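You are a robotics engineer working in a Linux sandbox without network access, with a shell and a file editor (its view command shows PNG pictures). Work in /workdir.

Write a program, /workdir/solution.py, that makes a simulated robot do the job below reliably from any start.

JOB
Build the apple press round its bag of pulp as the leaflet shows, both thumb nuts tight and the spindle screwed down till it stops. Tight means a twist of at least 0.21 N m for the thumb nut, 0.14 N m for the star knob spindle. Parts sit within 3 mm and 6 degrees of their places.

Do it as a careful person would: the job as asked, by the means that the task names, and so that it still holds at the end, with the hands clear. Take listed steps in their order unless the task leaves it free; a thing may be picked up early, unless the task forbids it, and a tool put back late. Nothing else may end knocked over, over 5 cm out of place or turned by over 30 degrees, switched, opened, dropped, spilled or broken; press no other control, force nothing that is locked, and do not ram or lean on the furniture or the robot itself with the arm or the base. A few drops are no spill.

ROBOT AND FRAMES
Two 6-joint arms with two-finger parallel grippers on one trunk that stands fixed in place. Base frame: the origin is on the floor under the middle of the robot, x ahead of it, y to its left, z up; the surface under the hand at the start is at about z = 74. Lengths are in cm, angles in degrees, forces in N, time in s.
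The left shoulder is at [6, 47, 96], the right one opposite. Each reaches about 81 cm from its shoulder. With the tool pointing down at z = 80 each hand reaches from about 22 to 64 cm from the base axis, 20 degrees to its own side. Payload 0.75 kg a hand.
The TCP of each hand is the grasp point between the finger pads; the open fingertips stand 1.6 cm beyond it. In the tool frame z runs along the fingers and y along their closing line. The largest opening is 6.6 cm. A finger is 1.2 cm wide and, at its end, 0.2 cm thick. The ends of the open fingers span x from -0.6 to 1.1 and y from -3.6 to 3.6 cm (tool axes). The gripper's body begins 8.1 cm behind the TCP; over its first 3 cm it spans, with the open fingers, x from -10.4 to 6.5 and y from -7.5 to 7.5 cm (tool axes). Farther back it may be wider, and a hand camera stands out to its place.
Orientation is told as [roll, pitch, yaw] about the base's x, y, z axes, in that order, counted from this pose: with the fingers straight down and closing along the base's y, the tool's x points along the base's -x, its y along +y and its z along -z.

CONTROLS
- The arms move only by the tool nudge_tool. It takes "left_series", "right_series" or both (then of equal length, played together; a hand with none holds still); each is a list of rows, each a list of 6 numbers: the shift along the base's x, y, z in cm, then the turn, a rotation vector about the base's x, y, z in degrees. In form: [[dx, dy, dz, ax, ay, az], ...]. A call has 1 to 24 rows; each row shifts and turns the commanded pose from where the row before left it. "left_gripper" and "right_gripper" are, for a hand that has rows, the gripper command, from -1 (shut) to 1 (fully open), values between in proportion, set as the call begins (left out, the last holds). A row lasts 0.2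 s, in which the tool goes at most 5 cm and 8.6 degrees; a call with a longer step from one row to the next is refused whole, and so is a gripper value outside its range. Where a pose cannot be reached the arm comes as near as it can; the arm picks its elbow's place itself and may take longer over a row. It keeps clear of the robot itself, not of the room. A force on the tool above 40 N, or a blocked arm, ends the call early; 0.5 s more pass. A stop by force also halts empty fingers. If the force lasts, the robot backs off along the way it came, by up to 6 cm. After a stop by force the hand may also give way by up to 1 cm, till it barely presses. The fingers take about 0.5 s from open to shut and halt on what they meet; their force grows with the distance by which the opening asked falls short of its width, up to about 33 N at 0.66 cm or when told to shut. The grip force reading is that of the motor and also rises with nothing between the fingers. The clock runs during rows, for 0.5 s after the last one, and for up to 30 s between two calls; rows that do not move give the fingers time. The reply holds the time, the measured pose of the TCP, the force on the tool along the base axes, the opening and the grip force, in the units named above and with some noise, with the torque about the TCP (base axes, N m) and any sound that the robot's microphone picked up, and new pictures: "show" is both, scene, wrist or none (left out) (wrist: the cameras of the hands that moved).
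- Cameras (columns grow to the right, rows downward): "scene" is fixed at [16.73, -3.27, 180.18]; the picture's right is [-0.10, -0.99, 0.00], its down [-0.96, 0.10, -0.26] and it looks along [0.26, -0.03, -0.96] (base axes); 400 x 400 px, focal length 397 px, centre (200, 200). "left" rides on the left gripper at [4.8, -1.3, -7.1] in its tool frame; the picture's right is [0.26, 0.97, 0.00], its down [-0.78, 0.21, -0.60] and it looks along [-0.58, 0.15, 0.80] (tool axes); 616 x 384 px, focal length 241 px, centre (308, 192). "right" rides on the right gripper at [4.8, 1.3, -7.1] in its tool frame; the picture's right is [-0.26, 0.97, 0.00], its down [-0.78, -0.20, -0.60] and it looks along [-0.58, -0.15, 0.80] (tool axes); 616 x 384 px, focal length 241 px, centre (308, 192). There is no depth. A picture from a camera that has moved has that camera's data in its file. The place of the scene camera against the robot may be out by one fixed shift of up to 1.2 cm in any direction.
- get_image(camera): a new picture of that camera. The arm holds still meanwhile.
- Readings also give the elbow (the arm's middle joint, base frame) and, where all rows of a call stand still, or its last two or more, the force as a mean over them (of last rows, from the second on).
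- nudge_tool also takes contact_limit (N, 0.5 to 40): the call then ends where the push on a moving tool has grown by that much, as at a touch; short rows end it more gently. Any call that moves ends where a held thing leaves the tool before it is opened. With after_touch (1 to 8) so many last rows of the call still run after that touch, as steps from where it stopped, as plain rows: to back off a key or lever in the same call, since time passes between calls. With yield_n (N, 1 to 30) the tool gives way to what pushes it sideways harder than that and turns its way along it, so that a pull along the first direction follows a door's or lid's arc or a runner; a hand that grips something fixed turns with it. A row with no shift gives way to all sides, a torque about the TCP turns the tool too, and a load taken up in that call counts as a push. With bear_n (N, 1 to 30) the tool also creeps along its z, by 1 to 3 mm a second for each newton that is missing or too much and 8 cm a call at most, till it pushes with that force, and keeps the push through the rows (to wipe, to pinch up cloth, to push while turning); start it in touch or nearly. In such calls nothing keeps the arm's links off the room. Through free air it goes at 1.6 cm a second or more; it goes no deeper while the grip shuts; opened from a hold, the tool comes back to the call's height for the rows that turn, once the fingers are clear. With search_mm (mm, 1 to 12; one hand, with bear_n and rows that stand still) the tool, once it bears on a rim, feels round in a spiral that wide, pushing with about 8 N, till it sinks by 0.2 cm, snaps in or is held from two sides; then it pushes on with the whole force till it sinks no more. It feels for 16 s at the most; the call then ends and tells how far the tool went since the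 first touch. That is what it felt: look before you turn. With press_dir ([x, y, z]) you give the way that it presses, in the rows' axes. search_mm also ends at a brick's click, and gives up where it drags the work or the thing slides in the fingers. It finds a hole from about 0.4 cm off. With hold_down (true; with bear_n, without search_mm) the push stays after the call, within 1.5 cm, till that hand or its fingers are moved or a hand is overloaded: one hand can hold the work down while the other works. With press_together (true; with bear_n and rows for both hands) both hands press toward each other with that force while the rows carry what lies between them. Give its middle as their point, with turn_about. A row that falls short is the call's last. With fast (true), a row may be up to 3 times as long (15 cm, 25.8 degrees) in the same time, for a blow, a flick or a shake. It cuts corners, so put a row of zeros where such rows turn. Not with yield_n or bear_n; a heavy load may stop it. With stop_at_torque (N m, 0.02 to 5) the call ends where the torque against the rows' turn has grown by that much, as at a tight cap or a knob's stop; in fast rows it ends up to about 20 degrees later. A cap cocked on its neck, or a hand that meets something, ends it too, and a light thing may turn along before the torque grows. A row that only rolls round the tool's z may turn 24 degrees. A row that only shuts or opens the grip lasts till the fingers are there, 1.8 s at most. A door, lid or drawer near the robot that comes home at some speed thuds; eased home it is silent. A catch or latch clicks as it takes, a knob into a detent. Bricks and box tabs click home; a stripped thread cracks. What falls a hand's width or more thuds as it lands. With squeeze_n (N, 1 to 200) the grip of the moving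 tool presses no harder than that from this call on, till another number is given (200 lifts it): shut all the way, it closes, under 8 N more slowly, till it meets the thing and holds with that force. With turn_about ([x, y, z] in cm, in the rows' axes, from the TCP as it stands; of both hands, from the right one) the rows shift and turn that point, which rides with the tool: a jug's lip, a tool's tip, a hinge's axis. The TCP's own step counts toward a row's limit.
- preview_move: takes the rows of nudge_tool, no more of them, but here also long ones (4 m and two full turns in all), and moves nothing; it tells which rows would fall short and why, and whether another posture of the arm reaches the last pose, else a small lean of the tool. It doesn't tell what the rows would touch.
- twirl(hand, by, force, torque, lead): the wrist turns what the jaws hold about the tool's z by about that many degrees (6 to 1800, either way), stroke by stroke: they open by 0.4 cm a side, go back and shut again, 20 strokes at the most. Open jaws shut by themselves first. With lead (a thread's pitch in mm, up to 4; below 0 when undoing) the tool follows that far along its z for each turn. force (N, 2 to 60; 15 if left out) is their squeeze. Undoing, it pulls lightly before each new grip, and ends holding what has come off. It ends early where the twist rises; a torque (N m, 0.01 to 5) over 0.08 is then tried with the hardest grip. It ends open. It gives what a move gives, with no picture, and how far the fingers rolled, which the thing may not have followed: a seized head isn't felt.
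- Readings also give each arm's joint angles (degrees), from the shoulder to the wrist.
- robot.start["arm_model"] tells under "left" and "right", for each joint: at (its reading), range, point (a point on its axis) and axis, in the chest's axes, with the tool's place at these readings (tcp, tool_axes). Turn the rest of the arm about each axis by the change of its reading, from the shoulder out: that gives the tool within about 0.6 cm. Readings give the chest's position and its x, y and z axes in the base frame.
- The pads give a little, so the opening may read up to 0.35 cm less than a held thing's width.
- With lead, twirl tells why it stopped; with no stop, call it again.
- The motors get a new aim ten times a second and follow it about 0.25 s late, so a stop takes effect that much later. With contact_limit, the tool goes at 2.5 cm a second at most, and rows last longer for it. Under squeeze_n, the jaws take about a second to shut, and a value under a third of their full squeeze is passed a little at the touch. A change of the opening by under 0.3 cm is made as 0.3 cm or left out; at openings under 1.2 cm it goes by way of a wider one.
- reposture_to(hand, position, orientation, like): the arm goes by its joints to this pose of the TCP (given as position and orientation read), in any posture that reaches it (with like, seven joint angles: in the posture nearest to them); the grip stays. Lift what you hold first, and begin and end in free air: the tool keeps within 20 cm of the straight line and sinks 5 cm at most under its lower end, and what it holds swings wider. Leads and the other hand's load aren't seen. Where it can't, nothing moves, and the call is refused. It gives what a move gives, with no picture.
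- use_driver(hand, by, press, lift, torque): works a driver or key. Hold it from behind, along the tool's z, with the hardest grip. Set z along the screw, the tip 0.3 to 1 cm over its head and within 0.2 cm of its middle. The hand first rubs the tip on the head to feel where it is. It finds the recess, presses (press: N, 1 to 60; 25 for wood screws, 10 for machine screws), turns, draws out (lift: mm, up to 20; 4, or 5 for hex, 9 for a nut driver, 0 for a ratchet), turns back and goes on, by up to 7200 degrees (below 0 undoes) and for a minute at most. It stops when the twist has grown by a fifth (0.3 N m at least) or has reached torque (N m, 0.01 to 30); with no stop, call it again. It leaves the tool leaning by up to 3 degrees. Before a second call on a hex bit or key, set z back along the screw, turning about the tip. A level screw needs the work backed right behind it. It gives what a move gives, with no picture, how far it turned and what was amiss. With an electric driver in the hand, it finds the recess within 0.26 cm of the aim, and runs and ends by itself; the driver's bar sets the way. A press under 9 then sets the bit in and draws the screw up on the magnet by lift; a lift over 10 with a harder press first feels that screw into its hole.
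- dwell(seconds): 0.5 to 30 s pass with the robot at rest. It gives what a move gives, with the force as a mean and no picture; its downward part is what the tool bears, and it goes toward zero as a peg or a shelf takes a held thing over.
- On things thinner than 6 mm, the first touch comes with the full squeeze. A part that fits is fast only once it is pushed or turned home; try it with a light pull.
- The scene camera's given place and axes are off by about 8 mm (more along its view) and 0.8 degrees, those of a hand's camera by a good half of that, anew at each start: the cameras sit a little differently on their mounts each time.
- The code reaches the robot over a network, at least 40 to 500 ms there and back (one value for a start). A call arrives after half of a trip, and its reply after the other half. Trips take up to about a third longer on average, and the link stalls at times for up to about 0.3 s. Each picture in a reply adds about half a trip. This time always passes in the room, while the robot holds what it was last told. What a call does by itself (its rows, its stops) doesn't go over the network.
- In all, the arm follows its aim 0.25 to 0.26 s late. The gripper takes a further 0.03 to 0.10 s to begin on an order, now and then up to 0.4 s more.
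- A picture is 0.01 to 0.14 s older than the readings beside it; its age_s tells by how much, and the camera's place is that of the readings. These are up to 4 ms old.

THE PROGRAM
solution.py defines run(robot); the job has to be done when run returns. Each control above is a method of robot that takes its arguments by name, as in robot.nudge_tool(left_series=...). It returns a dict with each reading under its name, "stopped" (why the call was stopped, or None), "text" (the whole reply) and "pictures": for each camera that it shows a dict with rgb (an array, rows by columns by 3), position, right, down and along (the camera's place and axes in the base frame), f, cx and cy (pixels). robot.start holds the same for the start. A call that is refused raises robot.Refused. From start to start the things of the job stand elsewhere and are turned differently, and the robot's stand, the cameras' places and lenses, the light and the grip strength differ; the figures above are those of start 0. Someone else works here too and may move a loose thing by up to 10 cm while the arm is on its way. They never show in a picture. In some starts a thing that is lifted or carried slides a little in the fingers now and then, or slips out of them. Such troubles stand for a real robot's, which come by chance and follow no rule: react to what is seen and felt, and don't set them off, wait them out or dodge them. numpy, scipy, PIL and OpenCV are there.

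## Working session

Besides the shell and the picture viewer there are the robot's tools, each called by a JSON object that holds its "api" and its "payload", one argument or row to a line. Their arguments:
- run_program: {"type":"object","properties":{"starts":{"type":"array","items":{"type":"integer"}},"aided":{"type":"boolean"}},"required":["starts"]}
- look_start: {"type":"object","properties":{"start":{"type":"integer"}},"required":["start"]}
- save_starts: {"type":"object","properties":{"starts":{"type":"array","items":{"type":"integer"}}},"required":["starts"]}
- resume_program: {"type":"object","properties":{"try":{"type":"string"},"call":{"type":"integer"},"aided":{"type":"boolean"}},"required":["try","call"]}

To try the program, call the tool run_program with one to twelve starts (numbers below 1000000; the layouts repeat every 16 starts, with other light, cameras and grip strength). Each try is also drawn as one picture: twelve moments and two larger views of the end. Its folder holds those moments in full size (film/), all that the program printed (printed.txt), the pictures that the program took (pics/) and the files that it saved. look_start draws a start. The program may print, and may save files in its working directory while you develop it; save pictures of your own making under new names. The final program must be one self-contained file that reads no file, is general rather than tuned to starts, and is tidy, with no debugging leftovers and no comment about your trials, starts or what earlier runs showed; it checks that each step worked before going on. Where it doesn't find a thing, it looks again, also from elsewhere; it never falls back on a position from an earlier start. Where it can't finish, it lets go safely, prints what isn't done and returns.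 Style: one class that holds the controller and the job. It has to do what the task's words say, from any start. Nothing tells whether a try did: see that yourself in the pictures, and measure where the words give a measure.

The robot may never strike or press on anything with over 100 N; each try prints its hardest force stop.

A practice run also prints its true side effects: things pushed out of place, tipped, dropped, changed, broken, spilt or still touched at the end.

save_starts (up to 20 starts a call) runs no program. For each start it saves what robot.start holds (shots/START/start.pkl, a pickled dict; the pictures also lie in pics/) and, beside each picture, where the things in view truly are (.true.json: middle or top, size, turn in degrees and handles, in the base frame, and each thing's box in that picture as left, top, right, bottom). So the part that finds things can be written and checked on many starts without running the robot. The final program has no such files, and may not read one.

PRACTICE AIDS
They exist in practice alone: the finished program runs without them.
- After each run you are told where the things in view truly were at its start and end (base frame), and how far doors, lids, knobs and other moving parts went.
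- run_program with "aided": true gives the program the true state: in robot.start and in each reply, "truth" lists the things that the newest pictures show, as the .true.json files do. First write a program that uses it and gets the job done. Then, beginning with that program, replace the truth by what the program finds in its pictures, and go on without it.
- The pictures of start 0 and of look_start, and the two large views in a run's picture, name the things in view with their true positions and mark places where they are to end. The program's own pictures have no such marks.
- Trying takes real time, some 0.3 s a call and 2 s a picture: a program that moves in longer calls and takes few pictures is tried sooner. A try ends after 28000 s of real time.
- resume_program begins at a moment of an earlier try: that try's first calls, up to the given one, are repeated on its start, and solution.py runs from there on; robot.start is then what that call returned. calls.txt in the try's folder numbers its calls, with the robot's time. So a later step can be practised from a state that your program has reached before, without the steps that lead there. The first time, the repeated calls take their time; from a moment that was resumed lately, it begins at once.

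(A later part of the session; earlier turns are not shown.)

View /workdir/v/m.png

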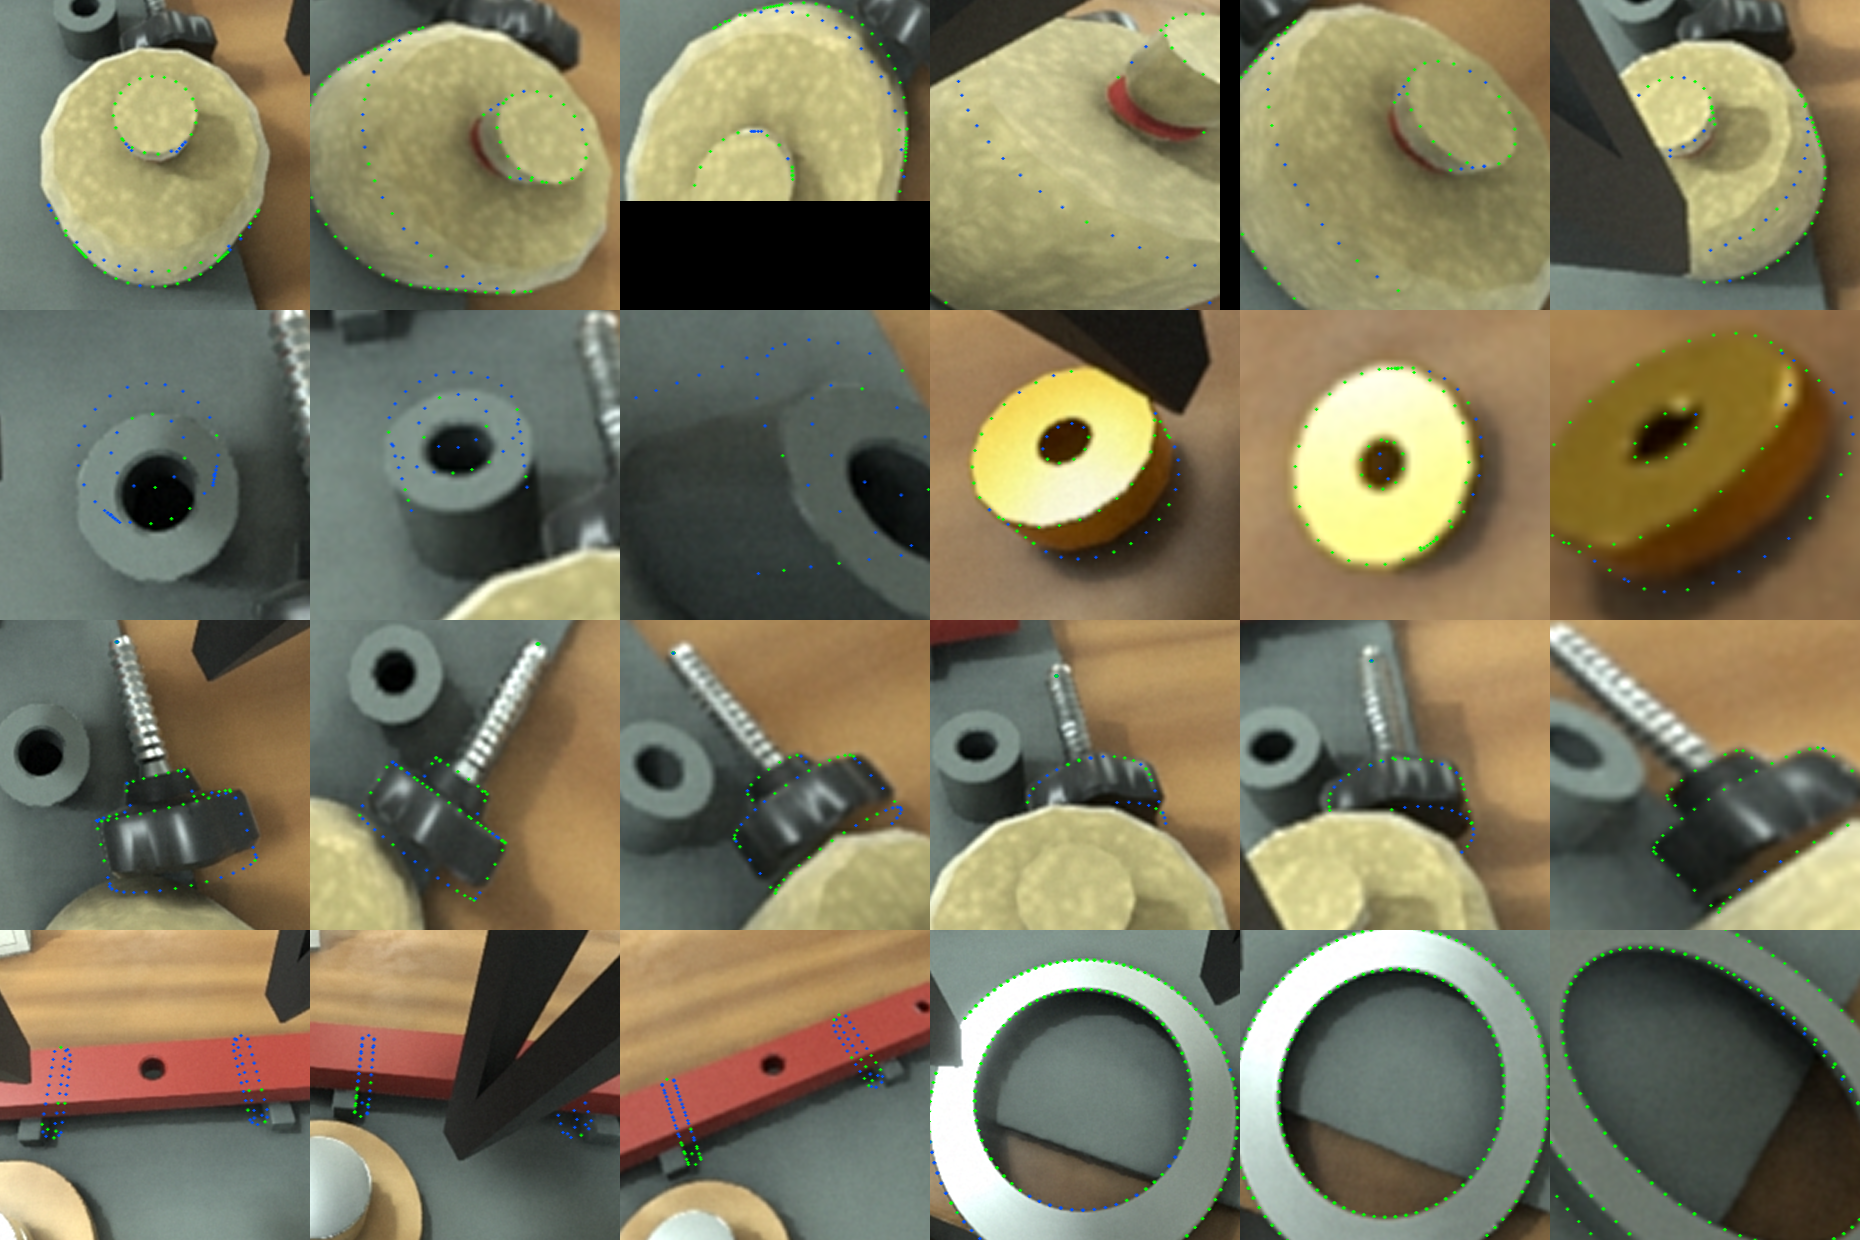

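```bash
cd /workdir && ls && wc -l src/*.py && cat src/a_geom.py src/b_vision.py
```

```text
__pycache__
ba.py
build.sh
cal2.pkl
cal3.pkl
cal5.pkl
cal5.py
cal6.py
crop.py
dev.py
devrun.py
eng.py
kin.py
mont.py
old
pics
plot.py
press.py
runs
shapefit.py
shots
show.py
solution.py
src
start0
t1.py
t2.py
v
v0.pkl
viz.py
  278 src/a_geom.py
  141 src/b_vision.py
   90 src/c_arm.py
   38 src/d_kit.py
  386 src/e_ctl.py
  933 total
"""Builds the apple press round its bag of pulp.

Lengths are in cm and angles in degrees. Poses are 4 x 4 matrices in the press frame: its origin
is on the table top under the middle of the press, z is up and the spout points along -x.
"""
from types import SimpleNamespace as Rec

import cv2
import numpy as np
from scipy.spatial.distance import cdist
from scipy.spatial.transform import Rotation

X, Y, Z = 0, 1, 2
EYE = np.eye(4)
inv, norm = np.linalg.inv, np.linalg.norm


# ---------------------------------------------------------------- rigid motions

def spin(axis, degrees):
    angle, i, j = np.radians(degrees), (axis + 1) % 3, (axis + 2) % 3
    pose = np.zeros(np.shape(angle) + (4, 4)) + EYE
    pose[..., i, i] = pose[..., j, j] = np.cos(angle)
    pose[..., j, i], pose[..., i, j] = np.sin(angle), -np.sin(angle)
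    return pose


def shift(x=0.0, y=0.0, z=0.0):
    pose = np.zeros(np.broadcast(x, y, z).shape + (4, 4)) + EYE
    pose[..., 0, 3], pose[..., 1, 3], pose[..., 2, 3] = x, y, z
    return pose


def motion(six):
    """The pose with this shift and rotation vector."""
    six = np.array(six, float)
    pose = shift(six[..., 0], six[..., 1], six[..., 2])
    pose[..., :3, :3] = Rotation.from_rotvec(six[..., 3:], degrees=True).as_matrix()
    return pose


def six_of(pose):
    turn = Rotation.from_matrix(pose[..., :3, :3]).as_rotvec(degrees=True)
    return np.concatenate([pose[..., :3, 3], turn], -1)


def step_between(start, end):
    """Shift and rotation vector from one pose to another, along the outer axes."""
    turn = six_of(end @ inv(start))[..., 3:]
    return np.concatenate([end[..., :3, 3] - start[..., :3, 3], turn], -1)


def stepped(pose, six):
    """The pose shifted, and turned about its own origin, along the outer axes."""
    out = motion(six) @ pose
    out[..., :3, 3] = pose[..., :3, 3] + np.asarray(six)[..., :3]
    return out


def moved(pose, points):
    return points @ pose[..., :3, :3].swapaxes(-1, -2) + pose[..., None, :3, 3]


def grid(*axes):
    return np.stack(np.meshgrid(*axes, indexing="ij"), -1).reshape(-1, len(axes)).astype(float)


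def span(half, step):
    """Evenly spaced values from -half to half, zero among them."""
    count = int(round(half / step))
    return np.arange(-count, count + 1) * step


def unit(vectors):
    return vectors / (norm(vectors, axis=-1, keepdims=True) + 1e-12)


def angle_between(a, b):
    return np.degrees(np.arccos(np.clip((unit(a) * unit(b)).sum(-1), -1, 1)))


def pointing(heading, tilt):
    """Tool orientation: the fingers lean from straight down toward `heading`, camera below."""
    return spin(Z, heading) @ spin(Y, 180.0 - np.asarray(tilt))


# ---------------------------------------------------------------- solids
# A shape is a list of solids. The same solids give the edges that the cameras look for, hide
# what lies behind them and keep the arms clear.

def along(a, b, step):
    """Points on the line from a to b, and its direction at each."""
    a, b = np.array(a, float), np.array(b, float)
    count = max(1, int(norm(b - a) / step))
    part = (np.arange(count)[:, None] + 0.5) / count
    return np.hstack([a + (b - a) * part, np.tile(unit(b - a), (count, 1))])


def ring(radius, z, step):
    count = max(10, int(2 * np.pi * radius / step))
    angle = 2 * np.pi * (np.arange(count) + 0.5) / count
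    cos, sin = np.cos(angle), np.sin(angle)
    return np.c_[radius * cos, radius * sin, z + 0 * cos, -sin, cos, 0 * cos]


def wires(lines, step=0.5):
    """Edges without a body."""
    edges = np.vstack([along(a, b, step) for a, b in lines])
    return Rec(kind="wires", pose=EYE, edges=edges)


def slab(z0, low, z1, high=None, step=0.5):
    """A box or wedge with the sections (x0, x1, y0, y1) at z0 and z1. Step 0: no edges."""
    low = np.array(low, float)
    high = low if high is None else np.array(high, float)
    corners = np.array([[s[i], s[j], z] for s, z in ((low, z0), (high, z1))
                        for i, j in ((0, 2), (1, 2), (1, 3), (0, 3))])
    planes = np.zeros((6, 4))
    for k, lean in enumerate((high - low) / (z1 - z0)):
        planes[k, [k // 2, 2, 3]] = np.array([1, -lean, lean * z0 - low[k]]) / np.hypot(1, lean)
    planes[4:, 2:] = [[1, -z0], [1, -z1]]
    planes[::2] *= -1
    pairs = [pair for k in range(4) for pair in
             ((k, (k + 1) % 4), (k + 4, (k + 1) % 4 + 4), (k, k + 4))] if step else []
    edges = [along(corners[a], corners[b], step) for a, b in pairs]
    middle = corners.mean(0)
    return Rec(kind="slab", pose=EYE, planes=planes, corners=corners, middle=middle, step=step,
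               size=norm(corners - middle, axis=1).max(),
               edges=np.vstack(edges + [np.zeros((0, 6))]))


def box(dx, dy, z0, z1, x=0.0, y=0.0, step=0.5):
    return slab(z0, (x - dx / 2, x + dx / 2, y - dy / 2, y + dy / 2), z1, step=step)


def drum(radius, z0, z1, bore=0.0, top=None, ends=(0, 1), step=0.4):
    """A cylinder, tube or cone about z; `ends` tells which of its rims show as edges."""
    radii = (radius, radius if top is None else top)
    rims = [ring(r, (z0, z1)[end], step) for end in ends if step for r in (radii[end], bore) if r]
    corners = grid(*[(-max(radii), max(radii))] * 2, (z0, z1))
    return Rec(kind="drum", pose=EYE, radii=radii, bore=bore, z0=z0, z1=z1, corners=corners,
               middle=corners.mean(0), size=np.hypot(max(radii), (z1 - z0) / 2), step=step,
               smooth=False,
               edges=np.vstack(rims + [np.zeros((0, 6))]))


def lathe(profile, step=0.5):
    """A smooth body of revolution from (radius, z) pairs; only its contour shows as an edge."""
    shape = [drum(r0, z0, z1, top=r1, ends=(0,), step=step)
             for (r0, z0), (r1, z1) in zip(profile, profile[1:])]
    for solid in shape:
        solid.smooth = True
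    return shape


def placed(shape, pose):
    return [Rec(**{**vars(solid), "pose": pose @ solid.pose}) for solid in shape]


def skin(shape, step):
    """Points all over the surface of a shape."""
    def spread(length):
        return np.linspace(0, 1, int(np.ceil(length / step)) + 1)

    out = []
    for solid in shape:
        if solid.kind == "slab":
            c = solid.corners
            u, v, w = grid(*[spread(max(norm(c[k] - c[0]), norm(c[6] - c[m])))
                             for k, m in ((1, 7), (3, 5), (4, 2))]).T[..., None]
            outer = ((u % 1 == 0) | (v % 1 == 0) | (w % 1 == 0))[:, 0]
            low, high = [a + (b - a) * u + (d - a) * v for a, b, _, d in (c[:4], c[4:])]
            out.append(moved(solid.pose, (low + (high - low) * w)[outer]))
        elif solid.kind == "drum":
            for part in spread(solid.z1 - solid.z0):
                outer = np.interp(part, (0, 1), solid.radii)
                inner = solid.bore if part % 1 == 0 else outer
                for radius in inner + (outer - inner) * spread(outer - inner):
                    points = ring(radius, solid.z0 + part * (solid.z1 - solid.z0), step)[:, :3]
                    out.append(moved(solid.pose, points))
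    return np.vstack(out)


def distance(shape, points, cap):
    """How far each point is from the shape (negative inside), up to `cap`."""
    out = np.full(len(points), float(cap))
    low, high = points.min(0) - cap, points.max(0) + cap
    columns = points.T.copy()
    for solid in shape:
        if solid.kind == "wires":
            continue
        corners = moved(solid.pose, solid.corners)
        first, last = corners.min(0), corners.max(0)
        if (first > high).any() or (last < low).any():
            continue
        near = np.flatnonzero((columns[Z] < last[Z] + cap) & (abs(
            columns[Y] - (first[Y] + last[Y]) / 2) < (last[Y] - first[Y]) / 2 + cap))
        near = near[(columns[X, near] > first[X] - cap) & (columns[X, near] < last[X] + cap)]
        if not len(near):
            continue
        local = (points[near] - solid.pose[:3, 3]) @ solid.pose[:3, :3]
        if solid.kind == "slab":
            over = solid.planes[:, :3] @ local.T + solid.planes[:, 3:]
            over = np.maximum(over[::2], over[1::2])
        else:
            radial, z = np.hypot(local[:, 0], local[:, 1]), local[:, 2]
            side = radial - np.interp(z, (solid.z0, solid.z1), solid.radii)
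            side = np.maximum(side, solid.bore - radial) if solid.bore else side
            over = np.array([side, np.maximum(solid.z0 - z, z - solid.z1)])
        gap = norm(np.maximum(over, 0), axis=0) + np.minimum(over.max(0), 0)
        out[near] = np.minimum(out[near], gap)
    return out


def hidden(shape, eye, points, shrink=0.04):
    """Which points the shape hides from the eye."""
    out = np.zeros(len(points), bool)
    solids = [solid for solid in shape if solid.kind != "wires"]
    if not solids or not len(points):
        return out
    rays = points - eye
    middles = np.array([s.pose[:3, :3] @ s.middle + s.pose[:3, 3] for s in solids]) - eye
    sizes = np.array([s.size for s in solids])[:, None]
    ahead = middles @ unit(rays).T
    close = ((middles ** 2).sum(1)[:, None] - ahead ** 2 < sizes ** 2) & (
        ahead - sizes < norm(rays, axis=1))
    for k in np.flatnonzero(close.any(1)):
        solid, which = solids[k], np.flatnonzero(close[k] & ~out)
        start = (eye - solid.pose[:3, 3]) @ solid.pose[:3, :3]
        out[which] = crosses(solid, start, rays[which] @ solid.pose[:3, :3], shrink)
    return out


def crosses(solid, start, rays, shrink):
    """Whether the stretches from `start` to `start + rays` pass through the solid."""
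    with np.errstate(all="ignore"):
        if solid.kind == "slab":
            rate = solid.planes[:, :3] @ rays.T
            at = -(solid.planes[:, :3] @ start + solid.planes[:, 3] + shrink)[:, None] / rate
            return np.where(rate < 0, at, 0).max(0) < np.where(rate >= 0, at, 1).min(0).clip(None, 1)

        def within(radius):
            a, b = (rays[:, :2] ** 2).sum(1), rays[:, :2] @ start[:2]
            root = np.sqrt(b * b - a * (start[:2] @ start[:2] - radius ** 2))
            return (-b - root) / a, (-b + root) / a

        caps = (np.array([[solid.z0 + shrink], [solid.z1 - shrink]]) - start[2]) / rays[:, 2]
        enter, leave = within(min(solid.radii) - shrink)
        enter = np.maximum(enter, caps.min(0)).clip(0, None)
        leave = np.minimum(leave, caps.max(0)).clip(None, 1)
        if not solid.bore:
            return enter < leave
        first, last = within(solid.bore + shrink)
        return (enter < leave) & ~((first < enter) & (leave < last))


def outline(shape, eye):
    """Points and directions of all edges of a shape, with the flanks of round solids."""
    out, faced = [], None
    for solid in shape:
        edges = [solid.edges]
        if solid.kind == "drum" and solid.step:
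            x, y, z = (eye - solid.pose[:3, 3]) @ solid.pose[:3, :3]
            (r0, r1), z0, z1 = solid.radii, solid.z0, solid.z1
            level = r0 + (r1 - r0) * (z - z0) / (z1 - z0)
            if solid.smooth:
                facing = solid.edges[:, :2] @ (x, y) / r0
                below = np.full(len(facing), z < z0) if faced is None else facing > faced
                edges, faced = [solid.edges[below != (facing > level)]], level
            cos = level / (np.hypot(x, y) + 1e-9)
            for side in (-1, 1) if abs(cos) < 1 else ():
                angle = np.arctan2(y, x) + side * np.arccos(cos)
                u, v = np.cos(angle), np.sin(angle)
                edges.append(along((r0 * u, r0 * v, z0), (r1 * u, r1 * v, z1), solid.step))
        edges = np.vstack(edges)
        out.append(np.hstack([moved(solid.pose, edges[:, :3]), edges[:, 3:] @ solid.pose[:3, :3].T]))
    return np.vstack(out)


# ---------------------------------------------------------------- pictures

def view_of(picture):
    """A picture with its camera's pose (as read, in the base frame)."""
    pose = shift(*picture["position"])
    u, _, v = np.linalg.svd(np.c_[picture["right"], picture["down"], picture["along"]])
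    pose[:3, :3] = u @ v
    rgb = np.asarray(picture["rgb"]).astype(np.float32)
    return Rec(rgb=rgb, tone=16 * np.sqrt(cv2.GaussianBlur(rgb, (0, 0), 0.6) + 4), pose=pose,
               f=picture["f"], centre=np.array([picture["cx"], picture["cy"]]) - 0.5,
               robot=[], maps={})


def project(view, points):
    local = (points - view.pose[:3, 3]) @ view.pose[:3, :3]
    return local[..., :2] / local[..., 2:].clip(1e-3, None) * view.f + view.centre


def in_frame(view, pixels, margin=3):
    size = np.array(view.rgb.shape[1::-1])
    return ((pixels > margin) & (pixels < size - 1 - margin)).all(-1)


def sample(image, pixels):
    """The image's values at a 2-D array of pixel places."""
    return cv2.remap(image, pixels.astype(np.float32), None, cv2.INTER_LINEAR,
                     borderMode=cv2.BORDER_REPLICATE)


def in_sight(view, points, others):
    """Which points the view shows, clear of the other things and of the robot."""
    eye = view.pose[:3, 3]
    seen = in_frame(view, project(view, points))
    seen[seen] = ~hidden(view.robot, eye, points[seen], -0.06)
    seen[seen] = ~hidden(others, eye, points[seen])
    return seen


def seen_edges(view, shape, others):
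    edges = outline(shape, view.pose[:3, 3])
    edges = edges[in_sight(view, edges[:, :3], shape + others)]
    return edges[angle_between(edges[:, 3:], edges[:, :3] - view.pose[:3, 3]) % 172 > 8]


def edge_normals(view, edges):
    pixels = project(view, edges[:, :3])
    tangent = unit(project(view, edges[:, :3] + 0.01 * edges[:, 3:]) - pixels)
    return pixels, tangent[:, ::-1] * (-1, 1)


def nearest_edge(view, pixels, normals, reach):
    """Offset (px) along each normal to the likeliest edge in the picture, and its contrast."""
    offsets = span(2.5 * reach + 1.5, 0.5)
    line = pixels[:, None] + offsets[:, None] * normals[:, None]
    aside = 1.2 * normals[:, None, ::-1] * (1, -1)
    colour = sum(sample(view.tone, line + k * aside) for k in (-1, 0, 1)) / 3
    slope = norm(colour[:, 2:] - colour[:, :-2], axis=2)
    before, here, after = slope[:, :-2], slope[:, 1:-1], slope[:, 2:]
    offsets = offsets[2:-2] + 0.25 * (before - after) / np.minimum(before - 2 * here + after, -1e-6)
    contrast = np.where((here > before) & (here >= after) & (here > 3), here, 0)
    offsets = np.where(contrast > 0, offsets, 0)
    best = (np.sqrt(contrast) * np.exp(-0.35 * (offsets / reach) ** 2)).argmax(1)
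    return offsets[np.arange(len(best)), best], contrast[np.arange(len(best)), best]


def align(shape, frame, views, others, doubt, reaches=(3, 2, 1.5, 1, 1)):
    """The small motion that lays the shape's edges on those in the views.

    `doubt` is how far the shape may be off, along and about the axes of `frame`. The result
    also tells the share of edges that were met and how firmly the pictures fix the motion.
    """
    prior = np.diag(1.0 / np.square(doubt))
    six, start, sets = np.zeros(6), EYE, []
    for k, reach in enumerate([*reaches, reaches[-1]]):
        now = frame @ motion(six)
        if k in (0, len(reaches) - 2):
            start = now
            sets = [seen_edges(v, placed(shape, now @ inv(frame)), others) for v in views]
        carry = now @ inv(start)
        firmness, pull, met = np.zeros((6, 6)), np.zeros(6), [np.zeros(0)]
        for view, edges in zip(views, sets):
            if not len(edges):
                continue
            edges = np.hstack([moved(carry, edges[:, :3]), edges[:, 3:] @ carry[:3, :3].T])
            pixels, normals = edge_normals(view, edges)
            offset, contrast = nearest_edge(view, pixels, normals, reach)
            depth = (edges[:, :3] - view.pose[:3, 3]) @ view.pose[:3, 2]
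            inward = -(normals * (pixels - view.centre)).sum(1)
            rate = np.c_[view.f * normals, inward] / depth[:, None] @ view.pose[:3, :3].T
            lever = np.cross(edges[:, :3] - now[:3, 3], rate) * np.pi / 180
            rows = np.hstack([rate @ now[:3, :3], lever @ now[:3, :3]])
            weight = np.clip(contrast / 15, 0, 1) / (1 + (offset / (0.6 * reach)) ** 2) / reach
            firmness += rows.T @ (rows * weight[:, None])
            pull += rows.T @ (weight * offset)
            met.append(np.clip(contrast / 8, 0, 1) * np.exp(-0.5 * (offset / 0.8) ** 2))
        if k < len(reaches):
            six = six_of(motion(six) @ motion(np.linalg.solve(firmness + prior, pull - prior @ six)))
    met = np.concatenate(met)
    return Rec(change=now @ inv(frame), six=six, firmness=firmness, count=len(met),
               share=met.sum() / (len(met) + 5))


def edge_maps(view, blur):
    """How strong an edge runs near each pixel, for eight directions of its normal."""
    if blur not in view.maps:
        smooth = cv2.GaussianBlur(view.tone, (0, 0), 0.7)
        dx, dy = [cv2.Sobel(smooth, -1, *order, scale=1 / 8) for order in ((1, 0), (0, 1))]
        xx, xy, yy = (dx * dx).sum(2), (dx * dy).sum(2), (dy * dy).sum(2)
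        lead, strength = np.arctan2(2 * xy, xx - yy), np.sqrt(xx + yy)
        strength = np.clip((strength - 2) / 8, 0, 1)
        maps = []
        for k in range(8):
            one = strength * np.clip(np.cos(lead - k * np.pi / 4), 0, 1) ** 4
            one = cv2.GaussianBlur(one.astype(np.float32), (0, 0), blur)
            maps.append(np.pad(one - cv2.blur(one, (12 * blur + 1,) * 2), 1))
        view.maps[blur] = np.array(maps, np.float16)
    return view.maps[blur]


def search(shape, poses, shifts, views, others, blur=1, keep=3, most=150):
    """The best few of these poses, each tried with all these shifts, by the edges in the views."""
    found = []
    for pose in poses:
        score, count = np.zeros(len(shifts)), 20
        for view in views:
            edges = seen_edges(view, placed(shape, pose), others)
            edges = edges[::len(edges) // most + 1]
            normals = edge_normals(view, edges)[1]
            way = np.round(np.arctan2(normals[:, 1], normals[:, 0]) * 8 / np.pi).astype(int) % 8
            maps = edge_maps(view, blur)
            pixels = project(view, edges[:, :3] + shifts[:, None]) + 1.5
            column, row = [pixels[..., k].clip(0, maps.shape[2 - k] - 1).astype(int) for k in (0, 1)]
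            score += maps[way, row, column].sum(1, dtype=float)
            count += len(edges)
        for _ in range(2):
            best = score.argmax()
            found.append((score[best] / count, shift(*shifts[best]) @ pose))
            score[norm(shifts - shifts[best], axis=1) < 0.6] = -np.inf
    return [pose for _, pose in sorted(found, key=lambda pair: -pair[0])[:keep]]
```

```bash
cd /workdir && cat src/c_arm.py src/d_kit.py
```

```text
# ---------------------------------------------------------------- the arms

SIDE = {"left": -1, "right": 1}
OTHER = {"left": "right", "right": "left"}
OPEN = 6.6
TIP = np.array([0.25, 0.0, 1.55])
JOINT_LOW = np.array([-40, -70, 24, -160, 12, -166])
JOINT_HIGH = np.array([110, 66, 160, 160, 120, 166])
FRICTION = np.array([0.23, 0.72, 0.45, 0.15, 0.12, 0.3])
FINGER_CORNERS = np.array([
    [-0.239, -0.018, 1.509], [0.743, 0.0, 1.552], [0.089, 0.193, -0.249], [1.741, 0.618, -3.797],
    [0.942, 0.579, -4.281], [-2.4, 0.588, -4.574], [1.659, 2.112, -2.962], [0.677, 0.196, 1.649],
    [-1.19, 0.534, -3.901]])
FINGER = [slab(-4.2, (-2.3, 1.85, 0.58, 2.6), 1.6, (-0.23, 0.75, 0.0, 0.2), step=0),
          slab(-8.0, (-2.5, 3.3, 0.5, 2.6), -5.0, step=0),
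          slab(-5.0, (-2.55, 3.0, 0.6, 2.6), -3.9, (-2.2, 1.8, 0.6, 2.5), step=0)]
PALM = [slab(-11.0, (-3.7, 3.3, -7.5, 7.5), -7.6, step=0),
        slab(-14.3, (-11.2, -3.7, -2.2, 2.2), -9.3, step=0),
        slab(-15.0, (-3.7, 2.5, -2.4, 2.4), -11.0, step=0)]
LINK_RADIUS = 4.2


def shoulder(hand):
    return shift(6, -47 * SIDE[hand], 96)


def chain(hand, joints):
    """Poses of the elbow and the tool, from the shoulder, at these six joint readings."""
    q, side = np.moveaxis(np.asarray(joints, float), -1, 0), SIDE[hand]
    elbow = spin(Z, side * q[0]) @ spin(Y, q[1]) @ shift(6, 0, 30) @ spin(Y, q[2] - 90)
    wrist = elbow @ shift(30) @ spin(X, side * q[3]) @ spin(Y, q[4]) @ spin(X, side * q[5])
    return elbow, wrist @ shift(20) @ spin(Y, 90)


def unchain(hand, tool):
    """The joint readings for tool poses given from the shoulder; NaN where out of reach."""
    wrist, upper, bend = tool[..., :3, 3] - 20 * tool[..., :3, 2], np.hypot(30, 6), np.arctan2(6, 30)
    with np.errstate(invalid="ignore"):
        knee = np.arccos(((wrist ** 2).sum(-1) - upper ** 2 - 900) / (60 * upper))
    rise = np.arctan2(np.hypot(wrist[..., 0], wrist[..., 1]), wrist[..., 2])
    q0, q1, q2 = np.degrees([np.arctan2(wrist[..., 1], wrist[..., 0]), rise - bend - np.arctan2(
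        30 * np.sin(knee), upper + 30 * np.cos(knee)), knee + bend])
    w = spin(Y, 90 - q1 - q2) @ spin(Z, -q0) @ tool @ spin(Y, -90)
    q3, q4, q5 = np.degrees([np.arctan2(w[..., 1, 0], -w[..., 2, 0]),
                             np.arccos(w[..., 0, 0].clip(-1, 1)),
                             np.arctan2(w[..., 0, 1], w[..., 0, 2])])
    side = SIDE[hand]
    return np.stack([side * q0, q1, q2, side * q3, q4, side * q5], -1)


def slack(joints):
    """How many degrees the joints stay inside their working range (-99: out of reach)."""
    room = np.minimum(joints - JOINT_LOW, JOINT_HIGH - joints).min(-1)
    return np.nan_to_num(room, nan=-99.0)


def sag(joints):
    """Command minus reading, in the middle of each joint's friction band."""
    lean = np.radians(np.asarray(joints)[..., 1:2] + 10)
    return (-0.75 - 1.05 * np.sin(lean)) * np.eye(6)[1] + (0, 0, -0.35, 0, 0, 0)


def camera_mount(hand):
    side = SIDE[hand]
    return shift(4.8, 1.265 * side, -7.08) @ spin(Z, 14.8 * side) @ spin(Y, -36.64) @ spin(Z, 90)


def mirrored(shape, width):
    """Both fingers at this opening, from the shape of one."""
    one = placed(shape, shift(y=width / 2))
    return one + placed(one, np.diag([1.0, -1, 1, 1]))


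def finger_edges(width):
    pairs = (0, 1), (0, 5), (7, 6), (1, 3), (2, 4), (2, 8)
    return mirrored([wires([FINGER_CORNERS[list(pair)] for pair in pairs], 0.25)], width)


def camera_body(hand):
    return [box(2.3, 2.2, -9.6, -7.0, 5.45, 1.3 * SIDE[hand], step=0)]


def link(start, end):
    """A stretch of the arm between two points."""
    pose, way = shift(*start), unit(end - start)
    across = unit(np.cross(way, (0.3, 0.5, 0.8)))
    pose[:3, :3] = np.c_[across, np.cross(way, across), way]
    return placed([drum(LINK_RADIUS, -1.5, norm(end - start) + 1.5, step=0)], pose)


# ---------------------------------------------------------------- the kit

TABLE_HEIGHT = 74.0
BOARD_TOP = 0.85
BOARD = (-18.0, 14.0, -39.0, 39.0)
TABLE = (-22.0, 60.0, -80.0, 75.0)
POST_Y, POST_SHOULDER, ROD_TOP = 9.8, 11.68, 18.5
SOCKET_RIM, SOCKET_FLOOR = 4.7, 3.3
SOCKETS = [spin(Z, 90 + 36 * k) @ shift(5.3) for k in range(10)]
HOLDERS = [shift(x, y) for x in (-8.5, 0, 8.5) for y in (34, 28.2, 22.4, 16.6) if x >= 0 or y > 25]
HOLDER_RIM = 2.27
CUP = shift(2.5, -34)

STAVE = [box(0.98, 2.37, 0, 8.5)]


def fixtures():
    """The table, the parts board with its holders, and the base of the press."""
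    x0, x1, y0, y1 = BOARD
    rim = [(x0, y0, BOARD_TOP), (x1, y0, BOARD_TOP), (x1, y1, BOARD_TOP), (x0, y1, BOARD_TOP)]
    shape = [slab(-4, TABLE, 0, step=0), slab(-1, BOARD, BOARD_TOP, step=0),
             wires(zip(rim, rim[1:] + rim[:1]), 1.5),
             box(14.4, 23.5, 0, 2.0, step=0), box(4, 2.2, 3.0, 4.4, x=-8, step=0),
             drum(7.47, 1.5, 3.3, step=0), drum(7.47, 3.3, 4.37, bore=7.15, step=0),
             Rec(kind="wires", pose=EYE, edges=ring(7.47, 4.37, 0.7))]
    for side in (-1, 1):
        shape.append(wires([((-5.2, 11.77 * side, 2.0), (5.2, 11.77 * side, 2.0)),
                            ((7.2 * side, -9.7, 2.0), (7.2 * side, 9.7, 2.0))], 0.8))
        post = [drum(1.3, 2.0, 4.0, top=0.9, step=0), drum(0.885, 4.0, POST_SHOULDER, ends=[1]),
                drum(0.378, POST_SHOULDER, ROD_TOP - 0.1, ends=[])]
        shape += placed(post, shift(y=POST_Y * side))
    for socket in SOCKETS:
        shape += placed([box(1.6, 3.0, 3.0, SOCKET_RIM, step=0)], socket)
    for holder in HOLDERS:
        shape += placed([box(1.72, 3.17, BOARD_TOP, HOLDER_RIM, step=0.8)], holder)
    return shape
```

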